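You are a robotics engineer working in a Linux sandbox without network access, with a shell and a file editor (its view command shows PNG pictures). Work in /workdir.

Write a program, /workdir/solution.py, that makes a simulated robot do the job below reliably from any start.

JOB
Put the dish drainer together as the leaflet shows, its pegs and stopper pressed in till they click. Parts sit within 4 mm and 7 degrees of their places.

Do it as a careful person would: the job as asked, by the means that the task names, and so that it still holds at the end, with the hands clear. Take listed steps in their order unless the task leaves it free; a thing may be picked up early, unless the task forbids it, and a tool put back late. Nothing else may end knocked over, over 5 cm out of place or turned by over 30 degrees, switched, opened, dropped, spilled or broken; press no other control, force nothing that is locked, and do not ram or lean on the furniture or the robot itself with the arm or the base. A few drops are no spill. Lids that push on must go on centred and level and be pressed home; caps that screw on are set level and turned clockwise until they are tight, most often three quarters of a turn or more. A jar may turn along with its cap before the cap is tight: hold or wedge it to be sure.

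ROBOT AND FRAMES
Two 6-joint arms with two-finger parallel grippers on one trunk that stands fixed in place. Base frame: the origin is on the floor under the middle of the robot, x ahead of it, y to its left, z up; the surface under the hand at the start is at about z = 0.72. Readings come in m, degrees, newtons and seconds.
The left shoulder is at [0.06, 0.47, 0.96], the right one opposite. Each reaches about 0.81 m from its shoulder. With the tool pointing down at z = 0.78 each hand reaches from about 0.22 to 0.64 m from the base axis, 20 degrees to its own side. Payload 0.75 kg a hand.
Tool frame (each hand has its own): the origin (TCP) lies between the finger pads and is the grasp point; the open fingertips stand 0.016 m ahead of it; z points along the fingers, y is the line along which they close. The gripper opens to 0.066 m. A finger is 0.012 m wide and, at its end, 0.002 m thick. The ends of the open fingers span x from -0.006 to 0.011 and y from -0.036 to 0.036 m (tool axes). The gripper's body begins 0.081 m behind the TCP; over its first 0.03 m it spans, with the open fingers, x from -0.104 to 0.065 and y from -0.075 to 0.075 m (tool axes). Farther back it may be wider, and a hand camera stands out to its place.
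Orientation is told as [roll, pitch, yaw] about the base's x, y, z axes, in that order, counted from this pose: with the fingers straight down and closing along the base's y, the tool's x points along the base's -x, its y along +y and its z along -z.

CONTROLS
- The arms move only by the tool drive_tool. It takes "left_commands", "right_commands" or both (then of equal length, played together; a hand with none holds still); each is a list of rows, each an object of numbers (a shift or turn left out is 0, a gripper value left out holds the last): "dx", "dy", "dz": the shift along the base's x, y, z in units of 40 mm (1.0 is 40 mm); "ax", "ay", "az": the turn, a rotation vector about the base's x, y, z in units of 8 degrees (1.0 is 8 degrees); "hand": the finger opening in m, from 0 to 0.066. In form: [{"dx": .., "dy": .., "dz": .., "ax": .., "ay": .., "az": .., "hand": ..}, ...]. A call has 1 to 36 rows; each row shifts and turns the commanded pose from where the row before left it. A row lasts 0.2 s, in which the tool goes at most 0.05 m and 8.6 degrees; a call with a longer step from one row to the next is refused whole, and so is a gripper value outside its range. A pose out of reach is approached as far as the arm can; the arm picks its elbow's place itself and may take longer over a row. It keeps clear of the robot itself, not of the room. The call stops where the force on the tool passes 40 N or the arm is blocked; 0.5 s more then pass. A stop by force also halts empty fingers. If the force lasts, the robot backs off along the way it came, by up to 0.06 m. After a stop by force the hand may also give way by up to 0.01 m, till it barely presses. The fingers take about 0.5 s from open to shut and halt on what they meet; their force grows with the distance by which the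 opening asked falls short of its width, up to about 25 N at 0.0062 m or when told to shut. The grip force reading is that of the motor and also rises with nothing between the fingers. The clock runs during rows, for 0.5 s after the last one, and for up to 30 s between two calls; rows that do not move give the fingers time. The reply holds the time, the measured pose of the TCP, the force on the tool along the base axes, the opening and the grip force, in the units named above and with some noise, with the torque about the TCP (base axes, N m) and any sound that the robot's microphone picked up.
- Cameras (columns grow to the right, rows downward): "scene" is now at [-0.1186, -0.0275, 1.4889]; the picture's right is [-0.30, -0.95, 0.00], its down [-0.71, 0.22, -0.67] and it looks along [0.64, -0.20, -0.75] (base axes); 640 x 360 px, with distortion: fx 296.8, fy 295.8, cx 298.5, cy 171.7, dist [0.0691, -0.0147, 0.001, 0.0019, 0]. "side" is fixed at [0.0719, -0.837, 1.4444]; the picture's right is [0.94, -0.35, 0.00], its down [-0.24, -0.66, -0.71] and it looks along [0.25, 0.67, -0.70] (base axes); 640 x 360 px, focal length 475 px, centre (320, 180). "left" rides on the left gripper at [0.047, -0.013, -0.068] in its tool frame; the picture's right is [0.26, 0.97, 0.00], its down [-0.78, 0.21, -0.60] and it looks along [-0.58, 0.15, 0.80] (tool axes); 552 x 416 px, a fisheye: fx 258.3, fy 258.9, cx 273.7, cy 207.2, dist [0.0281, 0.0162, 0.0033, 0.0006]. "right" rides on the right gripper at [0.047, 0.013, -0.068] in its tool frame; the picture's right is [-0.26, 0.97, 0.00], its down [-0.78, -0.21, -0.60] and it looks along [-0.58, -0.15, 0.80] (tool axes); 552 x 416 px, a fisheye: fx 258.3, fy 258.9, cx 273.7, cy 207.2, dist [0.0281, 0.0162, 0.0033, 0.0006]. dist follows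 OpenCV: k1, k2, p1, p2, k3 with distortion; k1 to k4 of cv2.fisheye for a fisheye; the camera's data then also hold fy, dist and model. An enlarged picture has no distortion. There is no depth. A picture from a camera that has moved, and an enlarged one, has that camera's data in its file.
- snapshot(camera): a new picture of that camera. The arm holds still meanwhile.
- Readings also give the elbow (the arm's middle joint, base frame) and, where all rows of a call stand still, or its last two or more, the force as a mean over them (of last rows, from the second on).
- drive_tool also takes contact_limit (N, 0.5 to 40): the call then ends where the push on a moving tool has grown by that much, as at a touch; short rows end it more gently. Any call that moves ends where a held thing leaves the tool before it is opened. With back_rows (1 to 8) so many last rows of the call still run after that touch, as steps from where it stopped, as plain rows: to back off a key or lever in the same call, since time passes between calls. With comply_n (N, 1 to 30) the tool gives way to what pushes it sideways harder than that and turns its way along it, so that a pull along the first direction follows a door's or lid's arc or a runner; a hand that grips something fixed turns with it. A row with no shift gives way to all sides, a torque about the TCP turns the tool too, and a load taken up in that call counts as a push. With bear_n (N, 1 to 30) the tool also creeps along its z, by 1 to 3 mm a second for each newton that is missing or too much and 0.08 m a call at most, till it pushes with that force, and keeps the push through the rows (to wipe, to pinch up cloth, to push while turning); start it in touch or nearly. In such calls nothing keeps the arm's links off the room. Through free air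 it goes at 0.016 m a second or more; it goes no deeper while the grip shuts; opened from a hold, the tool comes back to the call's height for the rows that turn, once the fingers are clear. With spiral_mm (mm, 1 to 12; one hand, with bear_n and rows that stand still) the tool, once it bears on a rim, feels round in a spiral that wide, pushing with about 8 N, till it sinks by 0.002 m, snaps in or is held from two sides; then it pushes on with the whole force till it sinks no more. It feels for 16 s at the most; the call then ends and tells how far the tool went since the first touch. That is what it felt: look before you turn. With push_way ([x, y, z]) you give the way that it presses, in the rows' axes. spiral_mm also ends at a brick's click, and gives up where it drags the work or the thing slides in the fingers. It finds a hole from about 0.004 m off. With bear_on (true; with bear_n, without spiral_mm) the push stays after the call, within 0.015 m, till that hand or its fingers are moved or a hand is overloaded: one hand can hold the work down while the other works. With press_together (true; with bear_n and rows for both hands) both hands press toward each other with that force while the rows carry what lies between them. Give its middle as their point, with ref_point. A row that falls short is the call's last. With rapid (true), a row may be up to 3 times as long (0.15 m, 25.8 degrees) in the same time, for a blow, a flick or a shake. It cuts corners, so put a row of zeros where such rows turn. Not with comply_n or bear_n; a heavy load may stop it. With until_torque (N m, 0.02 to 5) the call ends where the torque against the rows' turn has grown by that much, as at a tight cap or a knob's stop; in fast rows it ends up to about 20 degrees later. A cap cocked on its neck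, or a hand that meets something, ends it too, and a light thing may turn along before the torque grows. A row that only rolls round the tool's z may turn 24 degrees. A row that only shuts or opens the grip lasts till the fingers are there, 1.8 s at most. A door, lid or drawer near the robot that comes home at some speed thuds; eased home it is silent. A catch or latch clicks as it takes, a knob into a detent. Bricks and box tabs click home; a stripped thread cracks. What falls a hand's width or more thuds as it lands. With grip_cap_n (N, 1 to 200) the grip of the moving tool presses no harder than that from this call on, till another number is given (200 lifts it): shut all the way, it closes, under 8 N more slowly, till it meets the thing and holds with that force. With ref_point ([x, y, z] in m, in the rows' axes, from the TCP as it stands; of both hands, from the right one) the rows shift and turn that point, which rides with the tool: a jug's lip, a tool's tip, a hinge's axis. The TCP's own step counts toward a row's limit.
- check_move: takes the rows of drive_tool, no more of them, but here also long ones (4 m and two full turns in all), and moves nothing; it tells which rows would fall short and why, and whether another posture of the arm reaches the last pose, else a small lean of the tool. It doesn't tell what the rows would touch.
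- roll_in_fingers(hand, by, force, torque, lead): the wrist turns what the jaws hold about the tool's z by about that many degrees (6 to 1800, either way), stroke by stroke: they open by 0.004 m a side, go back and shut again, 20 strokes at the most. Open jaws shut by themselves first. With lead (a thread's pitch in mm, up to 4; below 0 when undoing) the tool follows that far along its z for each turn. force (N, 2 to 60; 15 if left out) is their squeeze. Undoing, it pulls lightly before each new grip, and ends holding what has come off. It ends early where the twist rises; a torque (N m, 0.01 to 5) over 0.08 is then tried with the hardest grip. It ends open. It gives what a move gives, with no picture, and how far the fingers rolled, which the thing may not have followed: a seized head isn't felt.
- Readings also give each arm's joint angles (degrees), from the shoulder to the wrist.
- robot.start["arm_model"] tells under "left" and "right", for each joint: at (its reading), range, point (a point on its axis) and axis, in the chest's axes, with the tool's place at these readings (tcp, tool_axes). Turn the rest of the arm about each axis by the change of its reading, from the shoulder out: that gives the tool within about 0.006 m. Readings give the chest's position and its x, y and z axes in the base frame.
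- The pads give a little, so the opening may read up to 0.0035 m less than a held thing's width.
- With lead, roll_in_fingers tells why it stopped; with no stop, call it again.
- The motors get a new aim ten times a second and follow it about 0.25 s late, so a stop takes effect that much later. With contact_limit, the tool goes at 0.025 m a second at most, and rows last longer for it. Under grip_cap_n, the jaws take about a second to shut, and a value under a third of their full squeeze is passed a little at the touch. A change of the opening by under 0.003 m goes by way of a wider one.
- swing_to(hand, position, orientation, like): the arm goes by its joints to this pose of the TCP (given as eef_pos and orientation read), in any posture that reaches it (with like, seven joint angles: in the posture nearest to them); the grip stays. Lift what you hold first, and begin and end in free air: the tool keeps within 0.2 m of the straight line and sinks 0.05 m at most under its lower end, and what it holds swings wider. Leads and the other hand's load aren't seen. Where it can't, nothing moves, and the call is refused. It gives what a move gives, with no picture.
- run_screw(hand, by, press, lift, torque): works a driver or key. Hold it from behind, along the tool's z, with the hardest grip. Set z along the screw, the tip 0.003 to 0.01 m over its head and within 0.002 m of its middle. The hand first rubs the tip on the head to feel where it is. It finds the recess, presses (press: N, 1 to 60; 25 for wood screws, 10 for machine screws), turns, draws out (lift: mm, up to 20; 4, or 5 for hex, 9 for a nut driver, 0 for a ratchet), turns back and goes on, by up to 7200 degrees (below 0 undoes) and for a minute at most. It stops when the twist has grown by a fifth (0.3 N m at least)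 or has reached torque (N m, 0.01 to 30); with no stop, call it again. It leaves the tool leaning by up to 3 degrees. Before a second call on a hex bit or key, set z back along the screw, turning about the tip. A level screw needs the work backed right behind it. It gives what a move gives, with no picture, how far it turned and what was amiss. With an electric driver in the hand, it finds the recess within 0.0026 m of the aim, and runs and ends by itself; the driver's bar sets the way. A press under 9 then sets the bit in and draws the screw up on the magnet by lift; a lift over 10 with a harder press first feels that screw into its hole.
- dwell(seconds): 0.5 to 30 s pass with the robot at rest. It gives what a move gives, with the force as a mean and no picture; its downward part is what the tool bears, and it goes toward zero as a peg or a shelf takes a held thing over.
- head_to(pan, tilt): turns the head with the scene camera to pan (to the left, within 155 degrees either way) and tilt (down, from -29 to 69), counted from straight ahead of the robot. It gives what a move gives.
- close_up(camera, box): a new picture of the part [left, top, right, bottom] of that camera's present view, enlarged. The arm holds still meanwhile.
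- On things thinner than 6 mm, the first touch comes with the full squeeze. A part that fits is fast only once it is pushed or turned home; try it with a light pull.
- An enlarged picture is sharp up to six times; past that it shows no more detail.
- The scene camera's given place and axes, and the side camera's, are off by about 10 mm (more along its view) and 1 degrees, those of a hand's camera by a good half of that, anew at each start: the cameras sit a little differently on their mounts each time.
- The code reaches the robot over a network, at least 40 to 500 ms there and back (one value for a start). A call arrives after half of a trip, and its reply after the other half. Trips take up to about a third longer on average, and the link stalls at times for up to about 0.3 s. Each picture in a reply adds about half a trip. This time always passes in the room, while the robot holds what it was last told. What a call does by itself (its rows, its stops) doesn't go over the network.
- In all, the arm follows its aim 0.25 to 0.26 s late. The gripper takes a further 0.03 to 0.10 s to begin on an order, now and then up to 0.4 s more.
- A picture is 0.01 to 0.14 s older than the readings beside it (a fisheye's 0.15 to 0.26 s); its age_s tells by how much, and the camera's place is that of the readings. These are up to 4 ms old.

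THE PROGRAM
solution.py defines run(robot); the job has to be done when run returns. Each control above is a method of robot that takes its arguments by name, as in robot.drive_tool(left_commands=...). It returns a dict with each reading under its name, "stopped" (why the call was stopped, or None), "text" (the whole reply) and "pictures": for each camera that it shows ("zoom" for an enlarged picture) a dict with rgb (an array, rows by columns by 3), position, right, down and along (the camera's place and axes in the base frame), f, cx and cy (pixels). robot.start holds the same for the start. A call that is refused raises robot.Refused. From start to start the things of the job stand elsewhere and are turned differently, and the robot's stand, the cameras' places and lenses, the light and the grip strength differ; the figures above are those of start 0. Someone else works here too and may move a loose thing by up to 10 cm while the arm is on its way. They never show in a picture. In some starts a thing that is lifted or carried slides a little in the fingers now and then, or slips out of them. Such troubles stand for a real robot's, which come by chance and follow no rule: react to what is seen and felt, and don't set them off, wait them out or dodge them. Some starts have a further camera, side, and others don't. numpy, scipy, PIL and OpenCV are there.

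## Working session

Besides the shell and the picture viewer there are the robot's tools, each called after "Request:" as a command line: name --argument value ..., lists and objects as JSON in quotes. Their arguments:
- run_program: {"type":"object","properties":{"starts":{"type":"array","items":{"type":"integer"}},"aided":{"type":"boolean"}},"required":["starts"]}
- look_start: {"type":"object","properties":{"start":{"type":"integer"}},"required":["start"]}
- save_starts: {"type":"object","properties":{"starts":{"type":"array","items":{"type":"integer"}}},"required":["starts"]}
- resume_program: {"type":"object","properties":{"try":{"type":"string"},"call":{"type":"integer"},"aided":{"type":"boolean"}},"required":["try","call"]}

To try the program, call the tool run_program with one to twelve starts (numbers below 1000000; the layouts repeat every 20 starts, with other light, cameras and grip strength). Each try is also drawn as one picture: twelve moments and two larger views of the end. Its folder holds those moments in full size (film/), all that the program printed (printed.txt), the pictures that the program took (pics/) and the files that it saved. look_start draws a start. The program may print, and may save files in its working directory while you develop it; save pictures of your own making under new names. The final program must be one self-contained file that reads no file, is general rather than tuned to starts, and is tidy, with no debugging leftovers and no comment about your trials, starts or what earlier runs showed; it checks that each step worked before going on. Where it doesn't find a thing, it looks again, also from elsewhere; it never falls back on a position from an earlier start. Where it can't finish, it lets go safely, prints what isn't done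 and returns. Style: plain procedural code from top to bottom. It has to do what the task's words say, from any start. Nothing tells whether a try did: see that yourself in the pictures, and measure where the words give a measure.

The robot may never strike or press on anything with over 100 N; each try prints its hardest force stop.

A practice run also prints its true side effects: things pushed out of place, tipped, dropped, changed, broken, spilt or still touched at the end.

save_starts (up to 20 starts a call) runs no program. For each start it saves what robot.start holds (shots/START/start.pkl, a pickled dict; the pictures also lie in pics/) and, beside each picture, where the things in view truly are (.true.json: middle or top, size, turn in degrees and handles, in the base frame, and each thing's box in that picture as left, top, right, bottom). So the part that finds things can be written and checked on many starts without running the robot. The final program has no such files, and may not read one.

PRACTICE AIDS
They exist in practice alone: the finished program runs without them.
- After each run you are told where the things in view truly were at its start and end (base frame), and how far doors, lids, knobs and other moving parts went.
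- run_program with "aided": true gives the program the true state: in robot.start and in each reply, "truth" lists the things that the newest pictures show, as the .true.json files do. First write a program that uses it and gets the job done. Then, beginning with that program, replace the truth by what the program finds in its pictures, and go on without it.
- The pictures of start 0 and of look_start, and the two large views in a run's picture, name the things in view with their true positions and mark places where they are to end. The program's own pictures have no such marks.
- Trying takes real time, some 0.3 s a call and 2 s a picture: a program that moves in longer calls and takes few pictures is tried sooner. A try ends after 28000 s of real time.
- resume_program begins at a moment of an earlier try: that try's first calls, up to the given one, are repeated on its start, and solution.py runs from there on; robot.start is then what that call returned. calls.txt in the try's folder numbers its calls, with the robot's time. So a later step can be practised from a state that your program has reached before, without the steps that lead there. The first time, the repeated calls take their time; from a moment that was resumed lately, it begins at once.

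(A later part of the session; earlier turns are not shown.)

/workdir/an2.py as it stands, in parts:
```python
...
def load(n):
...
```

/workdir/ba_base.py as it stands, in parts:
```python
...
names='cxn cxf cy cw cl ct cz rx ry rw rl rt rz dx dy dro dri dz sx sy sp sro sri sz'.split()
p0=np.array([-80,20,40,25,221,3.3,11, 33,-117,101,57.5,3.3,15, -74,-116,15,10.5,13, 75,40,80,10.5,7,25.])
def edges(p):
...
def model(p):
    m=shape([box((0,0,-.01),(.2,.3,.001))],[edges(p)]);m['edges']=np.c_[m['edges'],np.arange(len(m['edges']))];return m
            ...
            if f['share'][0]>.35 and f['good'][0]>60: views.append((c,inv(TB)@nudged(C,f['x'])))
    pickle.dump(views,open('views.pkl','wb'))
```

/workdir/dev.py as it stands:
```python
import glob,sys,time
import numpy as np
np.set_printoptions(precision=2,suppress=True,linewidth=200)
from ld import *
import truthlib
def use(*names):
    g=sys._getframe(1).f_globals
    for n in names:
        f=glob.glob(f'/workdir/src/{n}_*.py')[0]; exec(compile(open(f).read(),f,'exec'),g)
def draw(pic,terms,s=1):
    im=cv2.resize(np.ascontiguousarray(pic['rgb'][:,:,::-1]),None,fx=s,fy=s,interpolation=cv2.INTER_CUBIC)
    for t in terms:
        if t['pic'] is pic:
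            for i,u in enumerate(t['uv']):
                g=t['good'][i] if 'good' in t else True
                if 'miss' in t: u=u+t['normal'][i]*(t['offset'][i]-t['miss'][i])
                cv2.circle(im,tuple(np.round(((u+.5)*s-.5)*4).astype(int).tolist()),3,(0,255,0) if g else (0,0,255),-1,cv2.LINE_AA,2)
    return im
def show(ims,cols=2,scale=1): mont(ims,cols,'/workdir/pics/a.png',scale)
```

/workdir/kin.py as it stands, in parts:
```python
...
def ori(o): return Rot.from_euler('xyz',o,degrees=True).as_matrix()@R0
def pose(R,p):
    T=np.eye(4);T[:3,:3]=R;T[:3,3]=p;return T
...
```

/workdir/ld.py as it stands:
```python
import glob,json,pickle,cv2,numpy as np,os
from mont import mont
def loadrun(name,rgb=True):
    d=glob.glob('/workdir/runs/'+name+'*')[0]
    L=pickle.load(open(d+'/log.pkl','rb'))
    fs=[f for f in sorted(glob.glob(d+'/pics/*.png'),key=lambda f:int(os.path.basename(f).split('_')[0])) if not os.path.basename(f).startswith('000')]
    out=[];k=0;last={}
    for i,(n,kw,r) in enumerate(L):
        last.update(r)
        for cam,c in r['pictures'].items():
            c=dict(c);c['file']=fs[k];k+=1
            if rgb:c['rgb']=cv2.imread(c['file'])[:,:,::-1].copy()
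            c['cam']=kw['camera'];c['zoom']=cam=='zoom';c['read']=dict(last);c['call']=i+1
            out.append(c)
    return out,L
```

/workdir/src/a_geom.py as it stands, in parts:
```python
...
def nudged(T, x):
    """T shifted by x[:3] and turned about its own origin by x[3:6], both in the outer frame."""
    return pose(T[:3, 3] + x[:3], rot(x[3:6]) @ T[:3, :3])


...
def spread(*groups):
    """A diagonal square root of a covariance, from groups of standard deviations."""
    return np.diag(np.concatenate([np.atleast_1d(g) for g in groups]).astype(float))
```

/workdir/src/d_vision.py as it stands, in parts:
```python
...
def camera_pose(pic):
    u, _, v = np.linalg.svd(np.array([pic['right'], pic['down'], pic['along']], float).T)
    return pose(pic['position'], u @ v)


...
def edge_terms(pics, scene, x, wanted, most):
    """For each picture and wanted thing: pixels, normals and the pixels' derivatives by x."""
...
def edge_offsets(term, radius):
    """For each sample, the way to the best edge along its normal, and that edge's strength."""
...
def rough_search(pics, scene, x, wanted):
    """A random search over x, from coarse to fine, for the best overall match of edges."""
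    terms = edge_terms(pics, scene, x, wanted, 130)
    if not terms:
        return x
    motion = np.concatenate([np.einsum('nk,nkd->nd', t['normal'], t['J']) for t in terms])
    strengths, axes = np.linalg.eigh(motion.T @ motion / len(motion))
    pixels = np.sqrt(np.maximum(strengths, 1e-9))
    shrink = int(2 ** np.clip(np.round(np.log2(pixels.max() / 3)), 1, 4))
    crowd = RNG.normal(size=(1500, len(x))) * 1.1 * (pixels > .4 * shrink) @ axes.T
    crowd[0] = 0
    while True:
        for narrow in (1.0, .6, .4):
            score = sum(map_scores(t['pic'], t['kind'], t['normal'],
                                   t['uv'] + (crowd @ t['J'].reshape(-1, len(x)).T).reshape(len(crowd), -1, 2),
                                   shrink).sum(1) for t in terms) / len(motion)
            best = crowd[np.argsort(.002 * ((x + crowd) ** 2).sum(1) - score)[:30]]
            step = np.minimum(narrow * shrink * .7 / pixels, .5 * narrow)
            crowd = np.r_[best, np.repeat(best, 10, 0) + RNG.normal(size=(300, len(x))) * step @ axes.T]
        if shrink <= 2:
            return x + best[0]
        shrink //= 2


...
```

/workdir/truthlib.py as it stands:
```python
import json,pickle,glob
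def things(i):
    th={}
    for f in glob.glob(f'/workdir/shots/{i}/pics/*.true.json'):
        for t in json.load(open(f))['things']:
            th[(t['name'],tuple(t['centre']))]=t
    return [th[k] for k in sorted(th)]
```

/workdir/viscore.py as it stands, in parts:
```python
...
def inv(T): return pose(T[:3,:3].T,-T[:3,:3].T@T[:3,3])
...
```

```bash
cd /workdir; cat > ba2.py <<'E'
from ba_base import *
views=pickle.load(open('views.pkl','rb'))
views=views[::2]
p=p0.copy()
for it in range(5):
    M=model(p);E0=edges(p);dE=np.stack([(edges(p+1e-3*e)[:,:3]-E0[:,:3])/1e-3 for e in np.eye(len(p))],-1)
    H=np.eye(len(p))*1e-2;g=np.zeros(len(p));sh=[];ms=[]
    for i,(c,C) in enumerate(views):
        f=fit([c],lambda x:([nudged(C,x)],[(M,np.eye(4))]),spread([.008]*3,[.02]*3),[0],rough=False)
        del c['smooth']
        C=nudged(C,f['x']);views[i]=(c,C);t=f['terms'][0];sh.append(f['share'][0])
        t=edge_terms([c],lambda x:([nudged(C,x)],[(M,np.eye(4))]),np.zeros(6),[0],1000)[0]
        noise=np.hypot(.35,.1*MM*t['scale']);off,s=edge_offsets(t,noise*(10 if it<2 else 5));del c['smooth']
        A=np.einsum('nk,nkd->nd',t['normal'],t['J']);D=dE[t['rows'][:,16].astype(int)]
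        B=-np.einsum('nk,nkd->nd',A[:,:3],D)
        w=s**2/noise**2/(1+(off/noise/(5 if it<2 else 2.5))**2)**2
        AA=np.linalg.inv(A.T@(A*w[:,None])+np.eye(6));AB=A.T@(B*w[:,None])
        H+=B.T@(B*w[:,None])-AB.T@AA@AB;g+=B.T@(w*off)-AB.T@AA@(A.T@(w*off))
    for k in ('cy','sp','sz'):j=names.index(k);H[j,j]+=1e9
    H[:2,:2]+=1e9
    p+=np.linalg.solve(H,g)
    print(np.mean(sh),' '.join(f'{n}={v:.2f}' for n,v in zip(names,p)))
M=model(p);ims=[]
for c,C in [views[i] for i in (1,3,8,20,33,50)]:
    f=fit([c],lambda x:([nudged(C,x)],[(M,np.eye(4))]),spread([.008]*3,[.02]*3),[0],rough=False);ims.append(draw(c,f['terms']))
show(ims,3)
E
python3 ba2.py
```

```text
0.548056773905804 cxn=-80.06 cxf=20.06 cy=40.00 cw=25.13 cl=221.30 ct=3.45 cz=12.77 rx=33.83 ry=-116.55 rw=100.95 rl=57.33 rt=3.61 rz=17.30 dx=-72.65 dy=-116.14 dro=15.09 dri=10.38 dz=12.90 sx=75.67 sy=40.02 sp=80.00 sro=10.58 sri=6.41 sz=25.00
0.7255697994541667 cxn=-80.03 cxf=20.03 cy=40.00 cw=25.14 cl=221.16 ct=3.49 cz=13.50 rx=34.00 ry=-116.18 rw=101.16 rl=57.31 rt=3.68 rz=18.46 dx=-72.23 dy=-115.99 dro=15.09 dri=10.35 dz=13.14 sx=75.82 sy=40.05 sp=80.00 sro=10.57 sri=6.24 sz=25.00
0.7786865632908002 cxn=-80.04 cxf=20.04 cy=40.00 cw=25.13 cl=221.10 ct=3.51 cz=13.50 rx=33.92 ry=-116.07 rw=101.19 rl=57.24 rt=3.66 rz=18.68 dx=-72.18 dy=-115.98 dro=15.09 dri=10.34 dz=13.04 sx=75.82 sy=40.05 sp=80.00 sro=10.54 sri=6.20 sz=25.00
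0.7831952347550627 cxn=-80.06 cxf=20.06 cy=40.00 cw=25.12 cl=221.09 ct=3.52 cz=13.47 rx=33.87 ry=-116.00 rw=101.18 rl=57.18 rt=3.66 rz=18.81 dx=-72.16 dy=-115.98 dro=15.09 dri=10.34 dz=12.98 sx=75.81 sy=40.05 sp=80.00 sro=10.52 sri=6.19 sz=25.00
0.7808855022629082 cxn=-80.08 cxf=20.08 cy=40.00 cw=25.12 cl=221.09 ct=3.52 cz=13.45 rx=33.84 ry=-115.97 rw=101.18 rl=57.14 rt=3.66 rz=18.88 dx=-72.16 dy=-115.98 dro=15.09 dri=10.34 dz=12.93 sx=75.81 sy=40.05 sp=80.00 sro=10.50 sri=6.18 sz=25.00
```

View /workdir/pics/a.png

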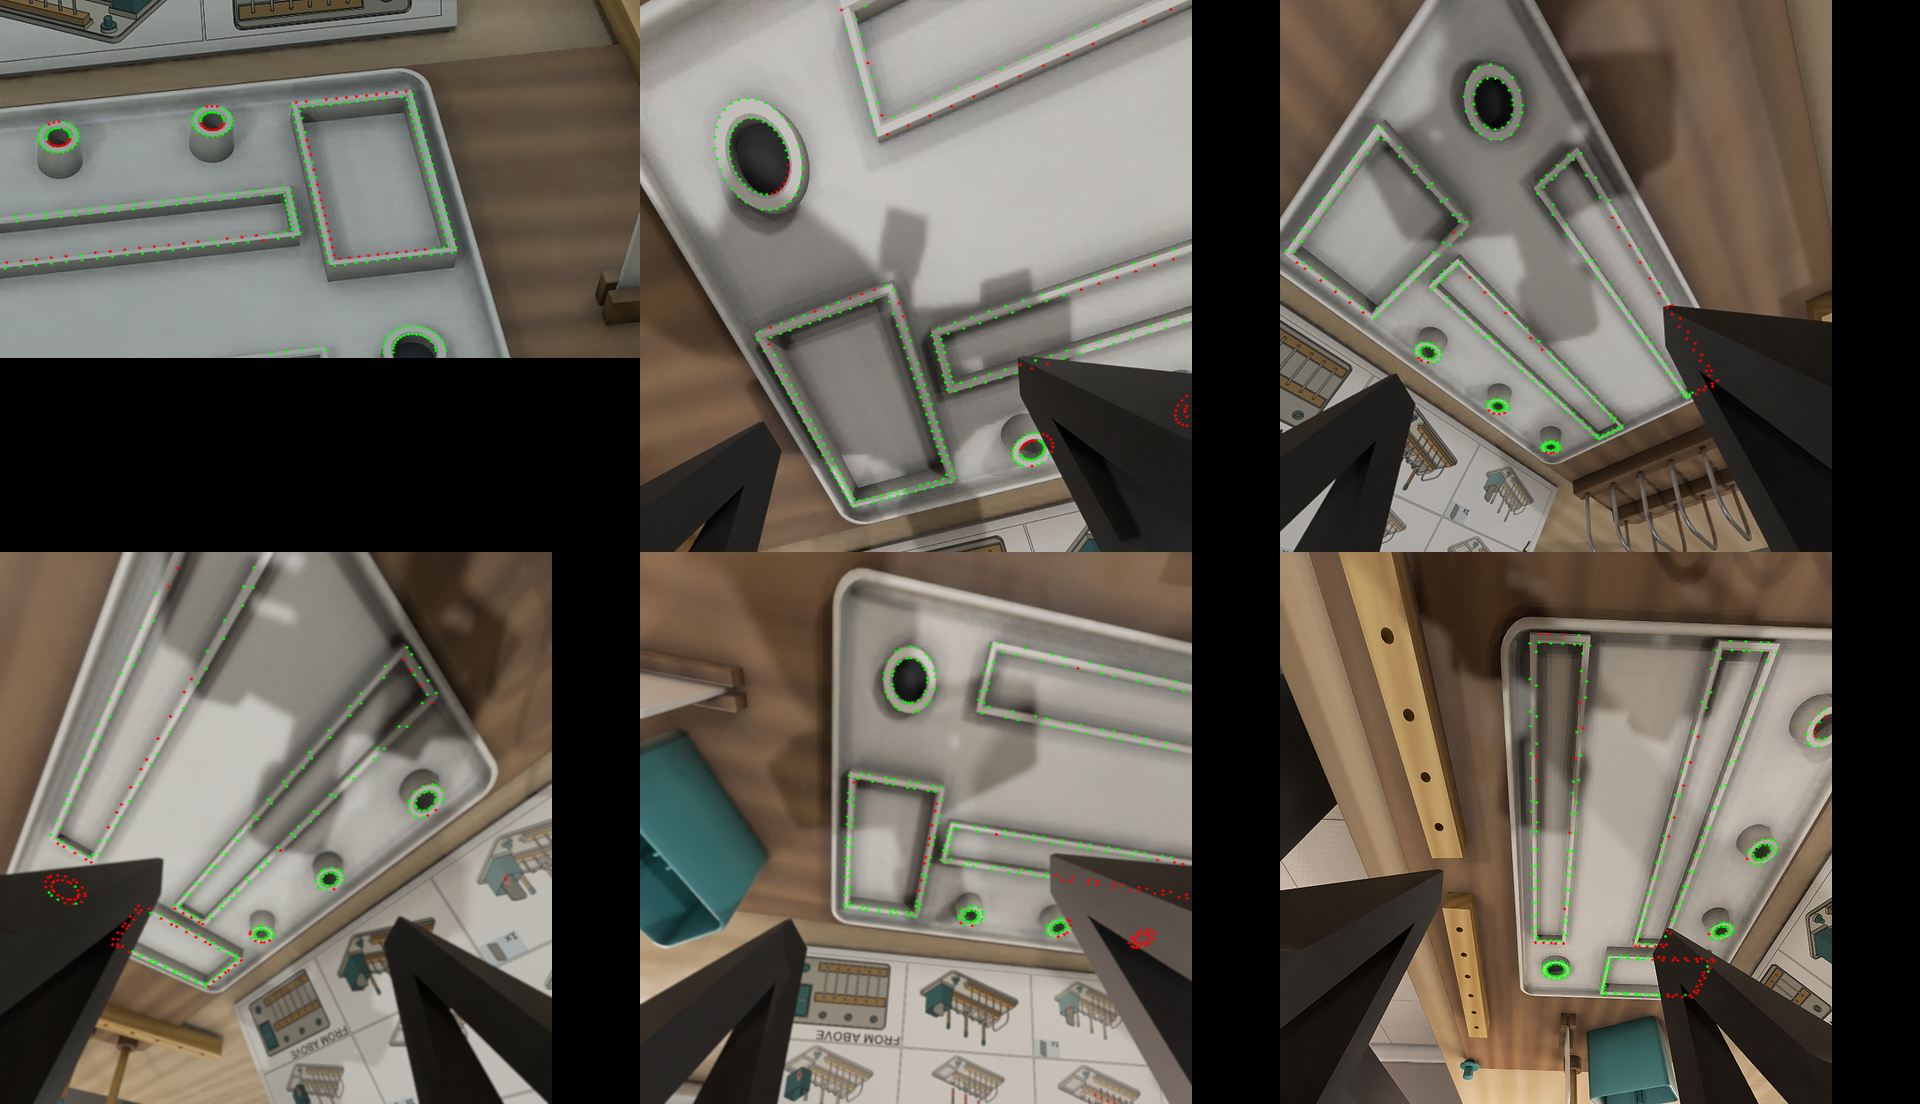

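```bash
cd /workdir
python3 -c "
from dev import *
P,L=loadrun('006_start3')
ims=[]
for i in (77,81,85,79,83,87):
    c=P[i];im=(255*(c['rgb'][:,:,::-1]/255.)**.6).astype(np.uint8).copy()
    print(i,c['cam'],c['zoom'],c['read']['right_gripper_width'],c['f'],c['cx'],c['cy'])
    for k in range(0,552,50):
        cv2.line(im,(k,0),(k,8),(0,255,255));cv2.line(im,(0,k),(8,k),(0,255,255));cv2.putText(im,str(k),(k,20),0,.35,(0,255,255));cv2.putText(im,str(k),(10,k),0,.35,(0,255,255))
    ims.append(im)
show(ims,3)
"
```

```text
77 right False 0.0662 258.3 273.7 207.2
81 right False 0.0398 258.3 273.7 207.2
85 right False 0.0198 258.3 273.7 207.2
79 right True 0.0662 391.9 270.6 280.6
83 right True 0.0398 391.9 270.6 280.6
87 right True 0.0198 391.9 270.6 280.6
```

View /workdir/pics/a.png

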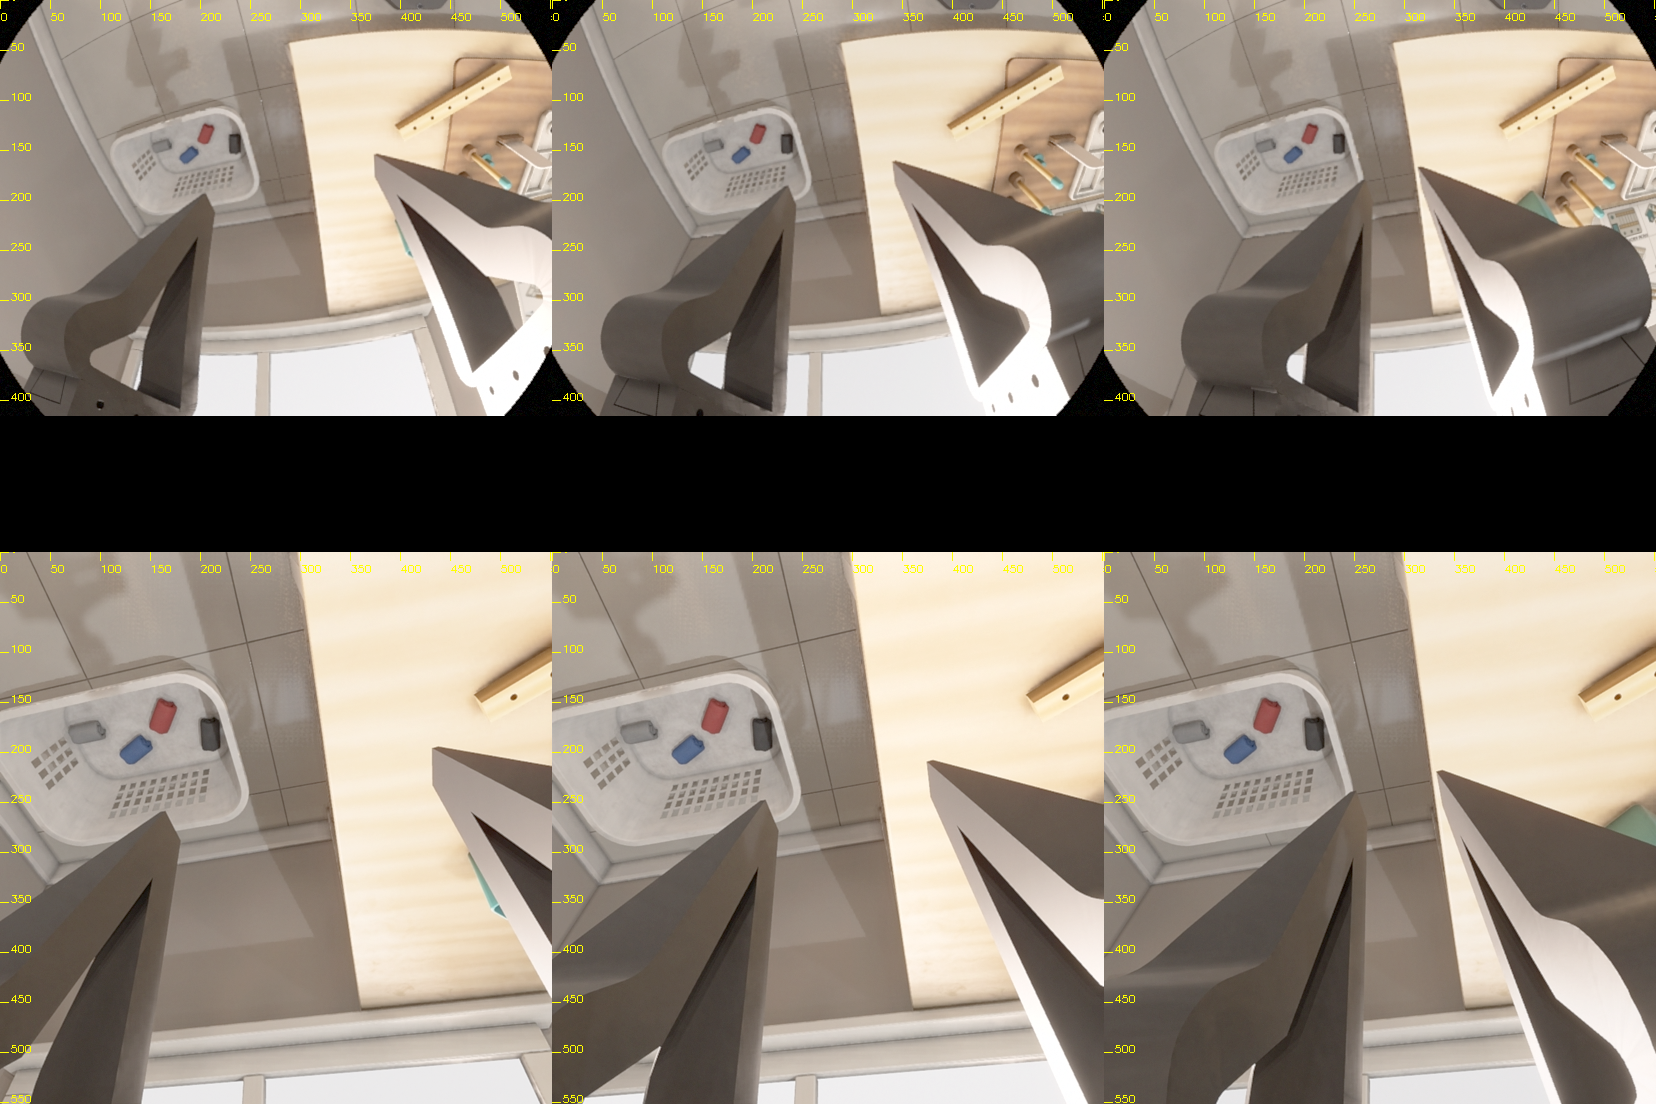

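```bash
cd /workdir; cat > ba_fing.py <<'E'
from dev import *
use('a','b','d')
from kin import ori
def tread(h,r): return pose(r[h+'_eef_pos'],ori(r[h+'_orientation']))
P,L=loadrun('006_start3')
c=P[79];Mn=inv(tread('right',c['read']))@camera_pose(c)
def ray(u): return Mn[:3,:3]@[(u[0]-c['cx'])/c['f'],(u[1]-c['cy'])/c['f'],1]
def tri(a,b):
    # mirror pair
    e=Mn[:3,3];m=np.array([1,-1,1]);r1=ray(a);r2=ray(b)*m
    t=np.linalg.lstsq(np.c_[r1,-r2],e*m-e,rcond=None)[0];return (e+t[0]*r1)*1e3,(e*m+t[1]*r2)*1e3
print(Mn)
print('A',tri((433,196),(165,260)));print('B',tri((433,234),(180,288)));print('notch',tri((472,260),(152,327)))
e=Mn[:3,3]
for u,sg in (((433,196),1),((433,234),1),((551,455),1),((551,315),1),((165,260),-1),((180,288),-1),((140,551),-1),((0,470),-1)):
    r=ray(u);print(u,(e+r*(sg*.0331-e[1])/r[1])*1e3)
ims=[]
for i in (-3,-2,-1):
    ims.append((255*(P[i]['rgb'][100:358,200:470,::-1]/255.)**.6).astype(np.uint8));print(P[i]['f'],np.linalg.norm(np.array(P[i]['position'])-P[i]['read']['right_eef_pos']))
show(ims,3,2.3)
E
python3 ba_fing.py
```

```text
[[-0.25 -0.78 -0.58  0.05]
 [ 0.97 -0.2  -0.15  0.01]
 [-0.   -0.6   0.8  -0.07]
 [ 0.    0.    0.    1.  ]]
A (array([-30.24,  55.82,  72.86]), array([-31.14,  55.77,  72.38]))
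B (array([-46.85,  55.27,  71.9 ]), array([-46.68,  55.27,  72.02]))
notch (array([-40.9 ,  58.79,  42.89]), array([-41.55,  58.77,  42.38]))
(433, 196) [ 9.82 33.1   0.68]
(433, 234) [ 1.18 33.1   1.05]
(551, 455) [ -5.09  33.1  -41.89]
(551, 315) [ 13.61  33.1  -36.68]
(165, 260) [ -4.67 -33.1   25.38]
(180, 288) [-15.45 -33.1   25.84]
(140, 551) [-27.3 -33.1 -39.1]
(0, 470) [  9.69 -33.1  -42.43]
753.4 0.603740780467909
753.4 0.6030632636796905
753.4 0.603502891459519
```

View /workdir/pics/a.png

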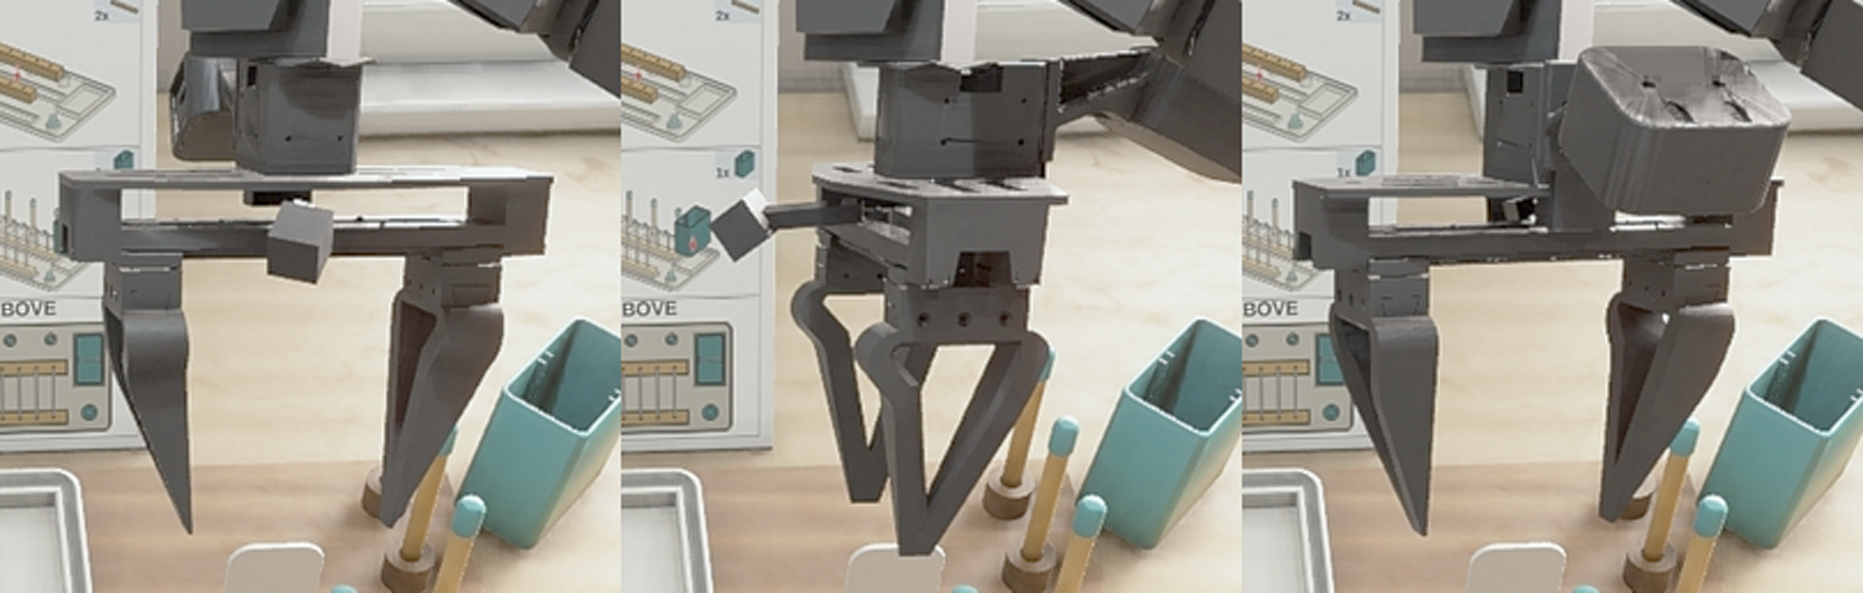

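```bash
cd /workdir && ls && wc -l src/* && cat src/a_geom.py src/b_shape.py
```

```text
an1.py
an2.py
ba2.py
ba_base.py
ba_fing.py
dev.py
explib.py
explib2.py
kin.py
ld.py
mont.py
pics
runs
shots
solution.py
src
start0
truthlib.py
views.pkl
vis0.py
viscore.py
   78 src/a_geom.py
  100 src/b_shape.py
  222 src/d_vision.py
  400 total
import numpy as np
import cv2
from scipy.spatial import ConvexHull

cv2.setNumThreads(1)
RNG = np.random.default_rng(1)
MM = 0.001
DEG = np.pi / 180
EX, EY, EZ = np.eye(3)


# ---------------------------------------------------------------- geometry

def unit(v):
    v = np.asarray(v, float)
    return v / (np.linalg.norm(v, axis=-1, keepdims=True) + 1e-12)


def rot(v):
    """Rotation matrix of a rotation vector."""
    return cv2.Rodrigues(np.array(v, float))[0]


def rotvec(R):
    """Rotation vector of a rotation matrix."""
    w = np.array([R[2, 1] - R[1, 2], R[0, 2] - R[2, 0], R[1, 0] - R[0, 1]]) / 2
    s, c = np.linalg.norm(w), (np.trace(R[:3, :3]) - 1) / 2
    if s < 1e-3 and c < 0:
        return cv2.Rodrigues(np.array(R[:3, :3]))[0].ravel()
    return w * (np.arctan2(s, c) / s if s > 1e-12 else 1.0)


def pose(p=(0, 0, 0), R=None):
    T = np.eye(4)
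    T[:3, 3] = p
    if R is not None:
        T[:3, :3] = R
    return T


def turned(v):
    return pose(R=rot(v))


def inv(T):
    return pose(-T[:3, :3].T @ T[:3, 3], T[:3, :3].T)


def apply(T, P):
    return np.asarray(P, float) @ T[:3, :3].T + T[:3, 3]


def nudged(T, x):
    """T shifted by x[:3] and turned about its own origin by x[3:6], both in the outer frame."""
    return pose(T[:3, 3] + x[:3], rot(x[3:6]) @ T[:3, :3])


def shifted(T, d):
    return pose(T[:3, 3] + d, T[:3, :3])


def difference(A, B):
    """The x for which nudged(B, x) is A."""
    return np.r_[A[:3, 3] - B[:3, 3], rotvec(A[:3, :3] @ B[:3, :3].T)]


def angle(a, b):
    return np.arccos(np.clip(unit(a) @ unit(b), -1, 1))


def turn_between(a, b):
    """The smallest rotation that takes direction a to direction b."""
    return rot(unit(np.cross(a, b)) * angle(a, b))


def spread(*groups):
    """A diagonal square root of a covariance, from groups of standard deviations."""
    return np.diag(np.concatenate([np.atleast_1d(g) for g in groups]).astype(float))


# ---------------------------------------------------------------- shapes
# A shape is a set of convex solids and of edge samples. A sample is a row of: point, tangent,
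# the normals of the two faces that meet there, a direction to the marked side, and its kind.
# The marked side is the brighter one (LIGHT), the more teal one (TEAL), the more yellow one
# (WOOD) or the less yellow one (GREY); a PLAIN edge may be any change of colour.

LIGHT, TEAL, WOOD, GREY, PLAIN = range(5)


def box(centre, size):
    corners = np.array([[x, y, z] for x in (-.5, .5) for y in (-.5, .5) for z in (-.5, .5)])
    return np.array(centre) + corners * size


def circle(r, z, centre=(0, 0), n=32):
    a = np.arange(n) * 2 * np.pi / n
    return np.c_[centre[0] + r * np.cos(a), centre[1] + r * np.sin(a), np.full(n, z)]


def lathe(profile, centre=(0, 0), n=32):
    return np.vstack([circle(r, z, centre, n) for r, z in profile])


def rounded(sx, sy, r, z, centre=(0, 0), n=6):
    """A rectangle with round corners, anticlockwise."""
    points = []
    for k, (i, j) in enumerate(((1, 1), (-1, 1), (-1, -1), (1, -1))):
        for a in (np.linspace(0, 1, n) + k) * np.pi / 2 if r else [0]:
            points.append([centre[0] + i * (sx / 2 - r) + r * np.cos(a),
                           centre[1] + j * (sy / 2 - r) + r * np.sin(a), z])
    return np.array(points)


def samples_along(a, b, step, *rest):
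    n = max(1, round(np.linalg.norm(b - a) / step))
    t = (np.arange(n)[:, None] + .5) / n
    return np.c_[a + t * (b - a), np.tile(np.hstack([unit(b - a), *rest]), (n, 1))]


def marks(loop, kind, inside, step=2 * MM, normal=EZ):
    """Samples round an anticlockwise loop on a face; inside tells where its marked side is."""
    rows = []
    for a, b in zip(loop, np.roll(loop, -1, 0)):
        side = np.cross(normal, unit(b - a)) * (1 if inside else -1)
        rows.append(samples_along(a, b, step, normal, normal, side, kind))
    return np.vstack(rows)


def outline(points, kind, step=2 * MM):
    """Samples on the edges of a convex solid, of which a view uses those on its silhouette."""
    hull = ConvexHull(points)
    rows = []
    for i, neighbours in enumerate(hull.neighbors):
        for k, j in enumerate(neighbours):
            n1, n2 = hull.equations[i, :3], hull.equations[j, :3]
            if j > i and n1 @ n2 < .9999:
                a, b = points[np.delete(hull.simplices[i], k)]
                rows.append(samples_along(a, b, step, n1, n2, -unit(n1 + n2), kind))
    return np.vstack(rows)


def shape(solids, edges=()):
    planes = [np.unique(ConvexHull(s).equations.round(6), axis=0) for s in solids]
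    centres = np.array([(s.min(0) + s.max(0)) / 2 for s in solids])
    radii = np.array([np.linalg.norm(s - c, axis=1).max() for s, c in zip(solids, centres)])
    return dict(points=np.vstack(solids), planes=planes, centres=centres, radii=radii,
                edges=np.vstack(edges) if len(edges) else np.zeros((0, 16)))


def blocked(body, eye, points, reach, grow):
    """Which rays from eye to points meet the body before reach (1 is at the point)."""
    rays = points - eye
    along = unit(rays)
    offsets = body['centres'] - eye
    off_axis = (offsets ** 2).sum(1) - (along @ offsets.T) ** 2
    near = off_axis < (body['radii'] + abs(grow)) ** 2
    hit = np.zeros(len(points), bool)
    reach = np.broadcast_to(reach, len(points))
    for k in np.flatnonzero(near.any(0)):
        index = np.flatnonzero(near[:, k] & ~hit)
        planes = body['planes'][k]
        rate = rays[index] @ planes[:, :3].T
        t = (grow - planes[:, :3] @ eye - planes[:, 3]) / np.where(abs(rate) < 1e-12, 1e-12, rate)
        enter = np.where(rate <= -1e-12, t, 0).max(1)
        leave = np.where(rate > -1e-12, t, 1e9).min(1)
        hit[index] = (enter < leave) & (enter < reach[index]) & (leave > 0)
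    return hit


def clearance(body, points, far=.03):
    """About how far each point is outside the body, up to far."""
    gap = np.full(len(points), far)
    distance = (points ** 2).sum(1)[:, None] - 2 * points @ body['centres'].T + (body['centres'] ** 2).sum(1)
    near = distance < (body['radii'] + far) ** 2
    for k in np.flatnonzero(near.any(0)):
        planes, index = body['planes'][k], near[:, k]
        gap[index] = np.minimum(gap[index], (points[index] @ planes[:, :3].T + planes[:, 3]).max(1))
    return gap
```

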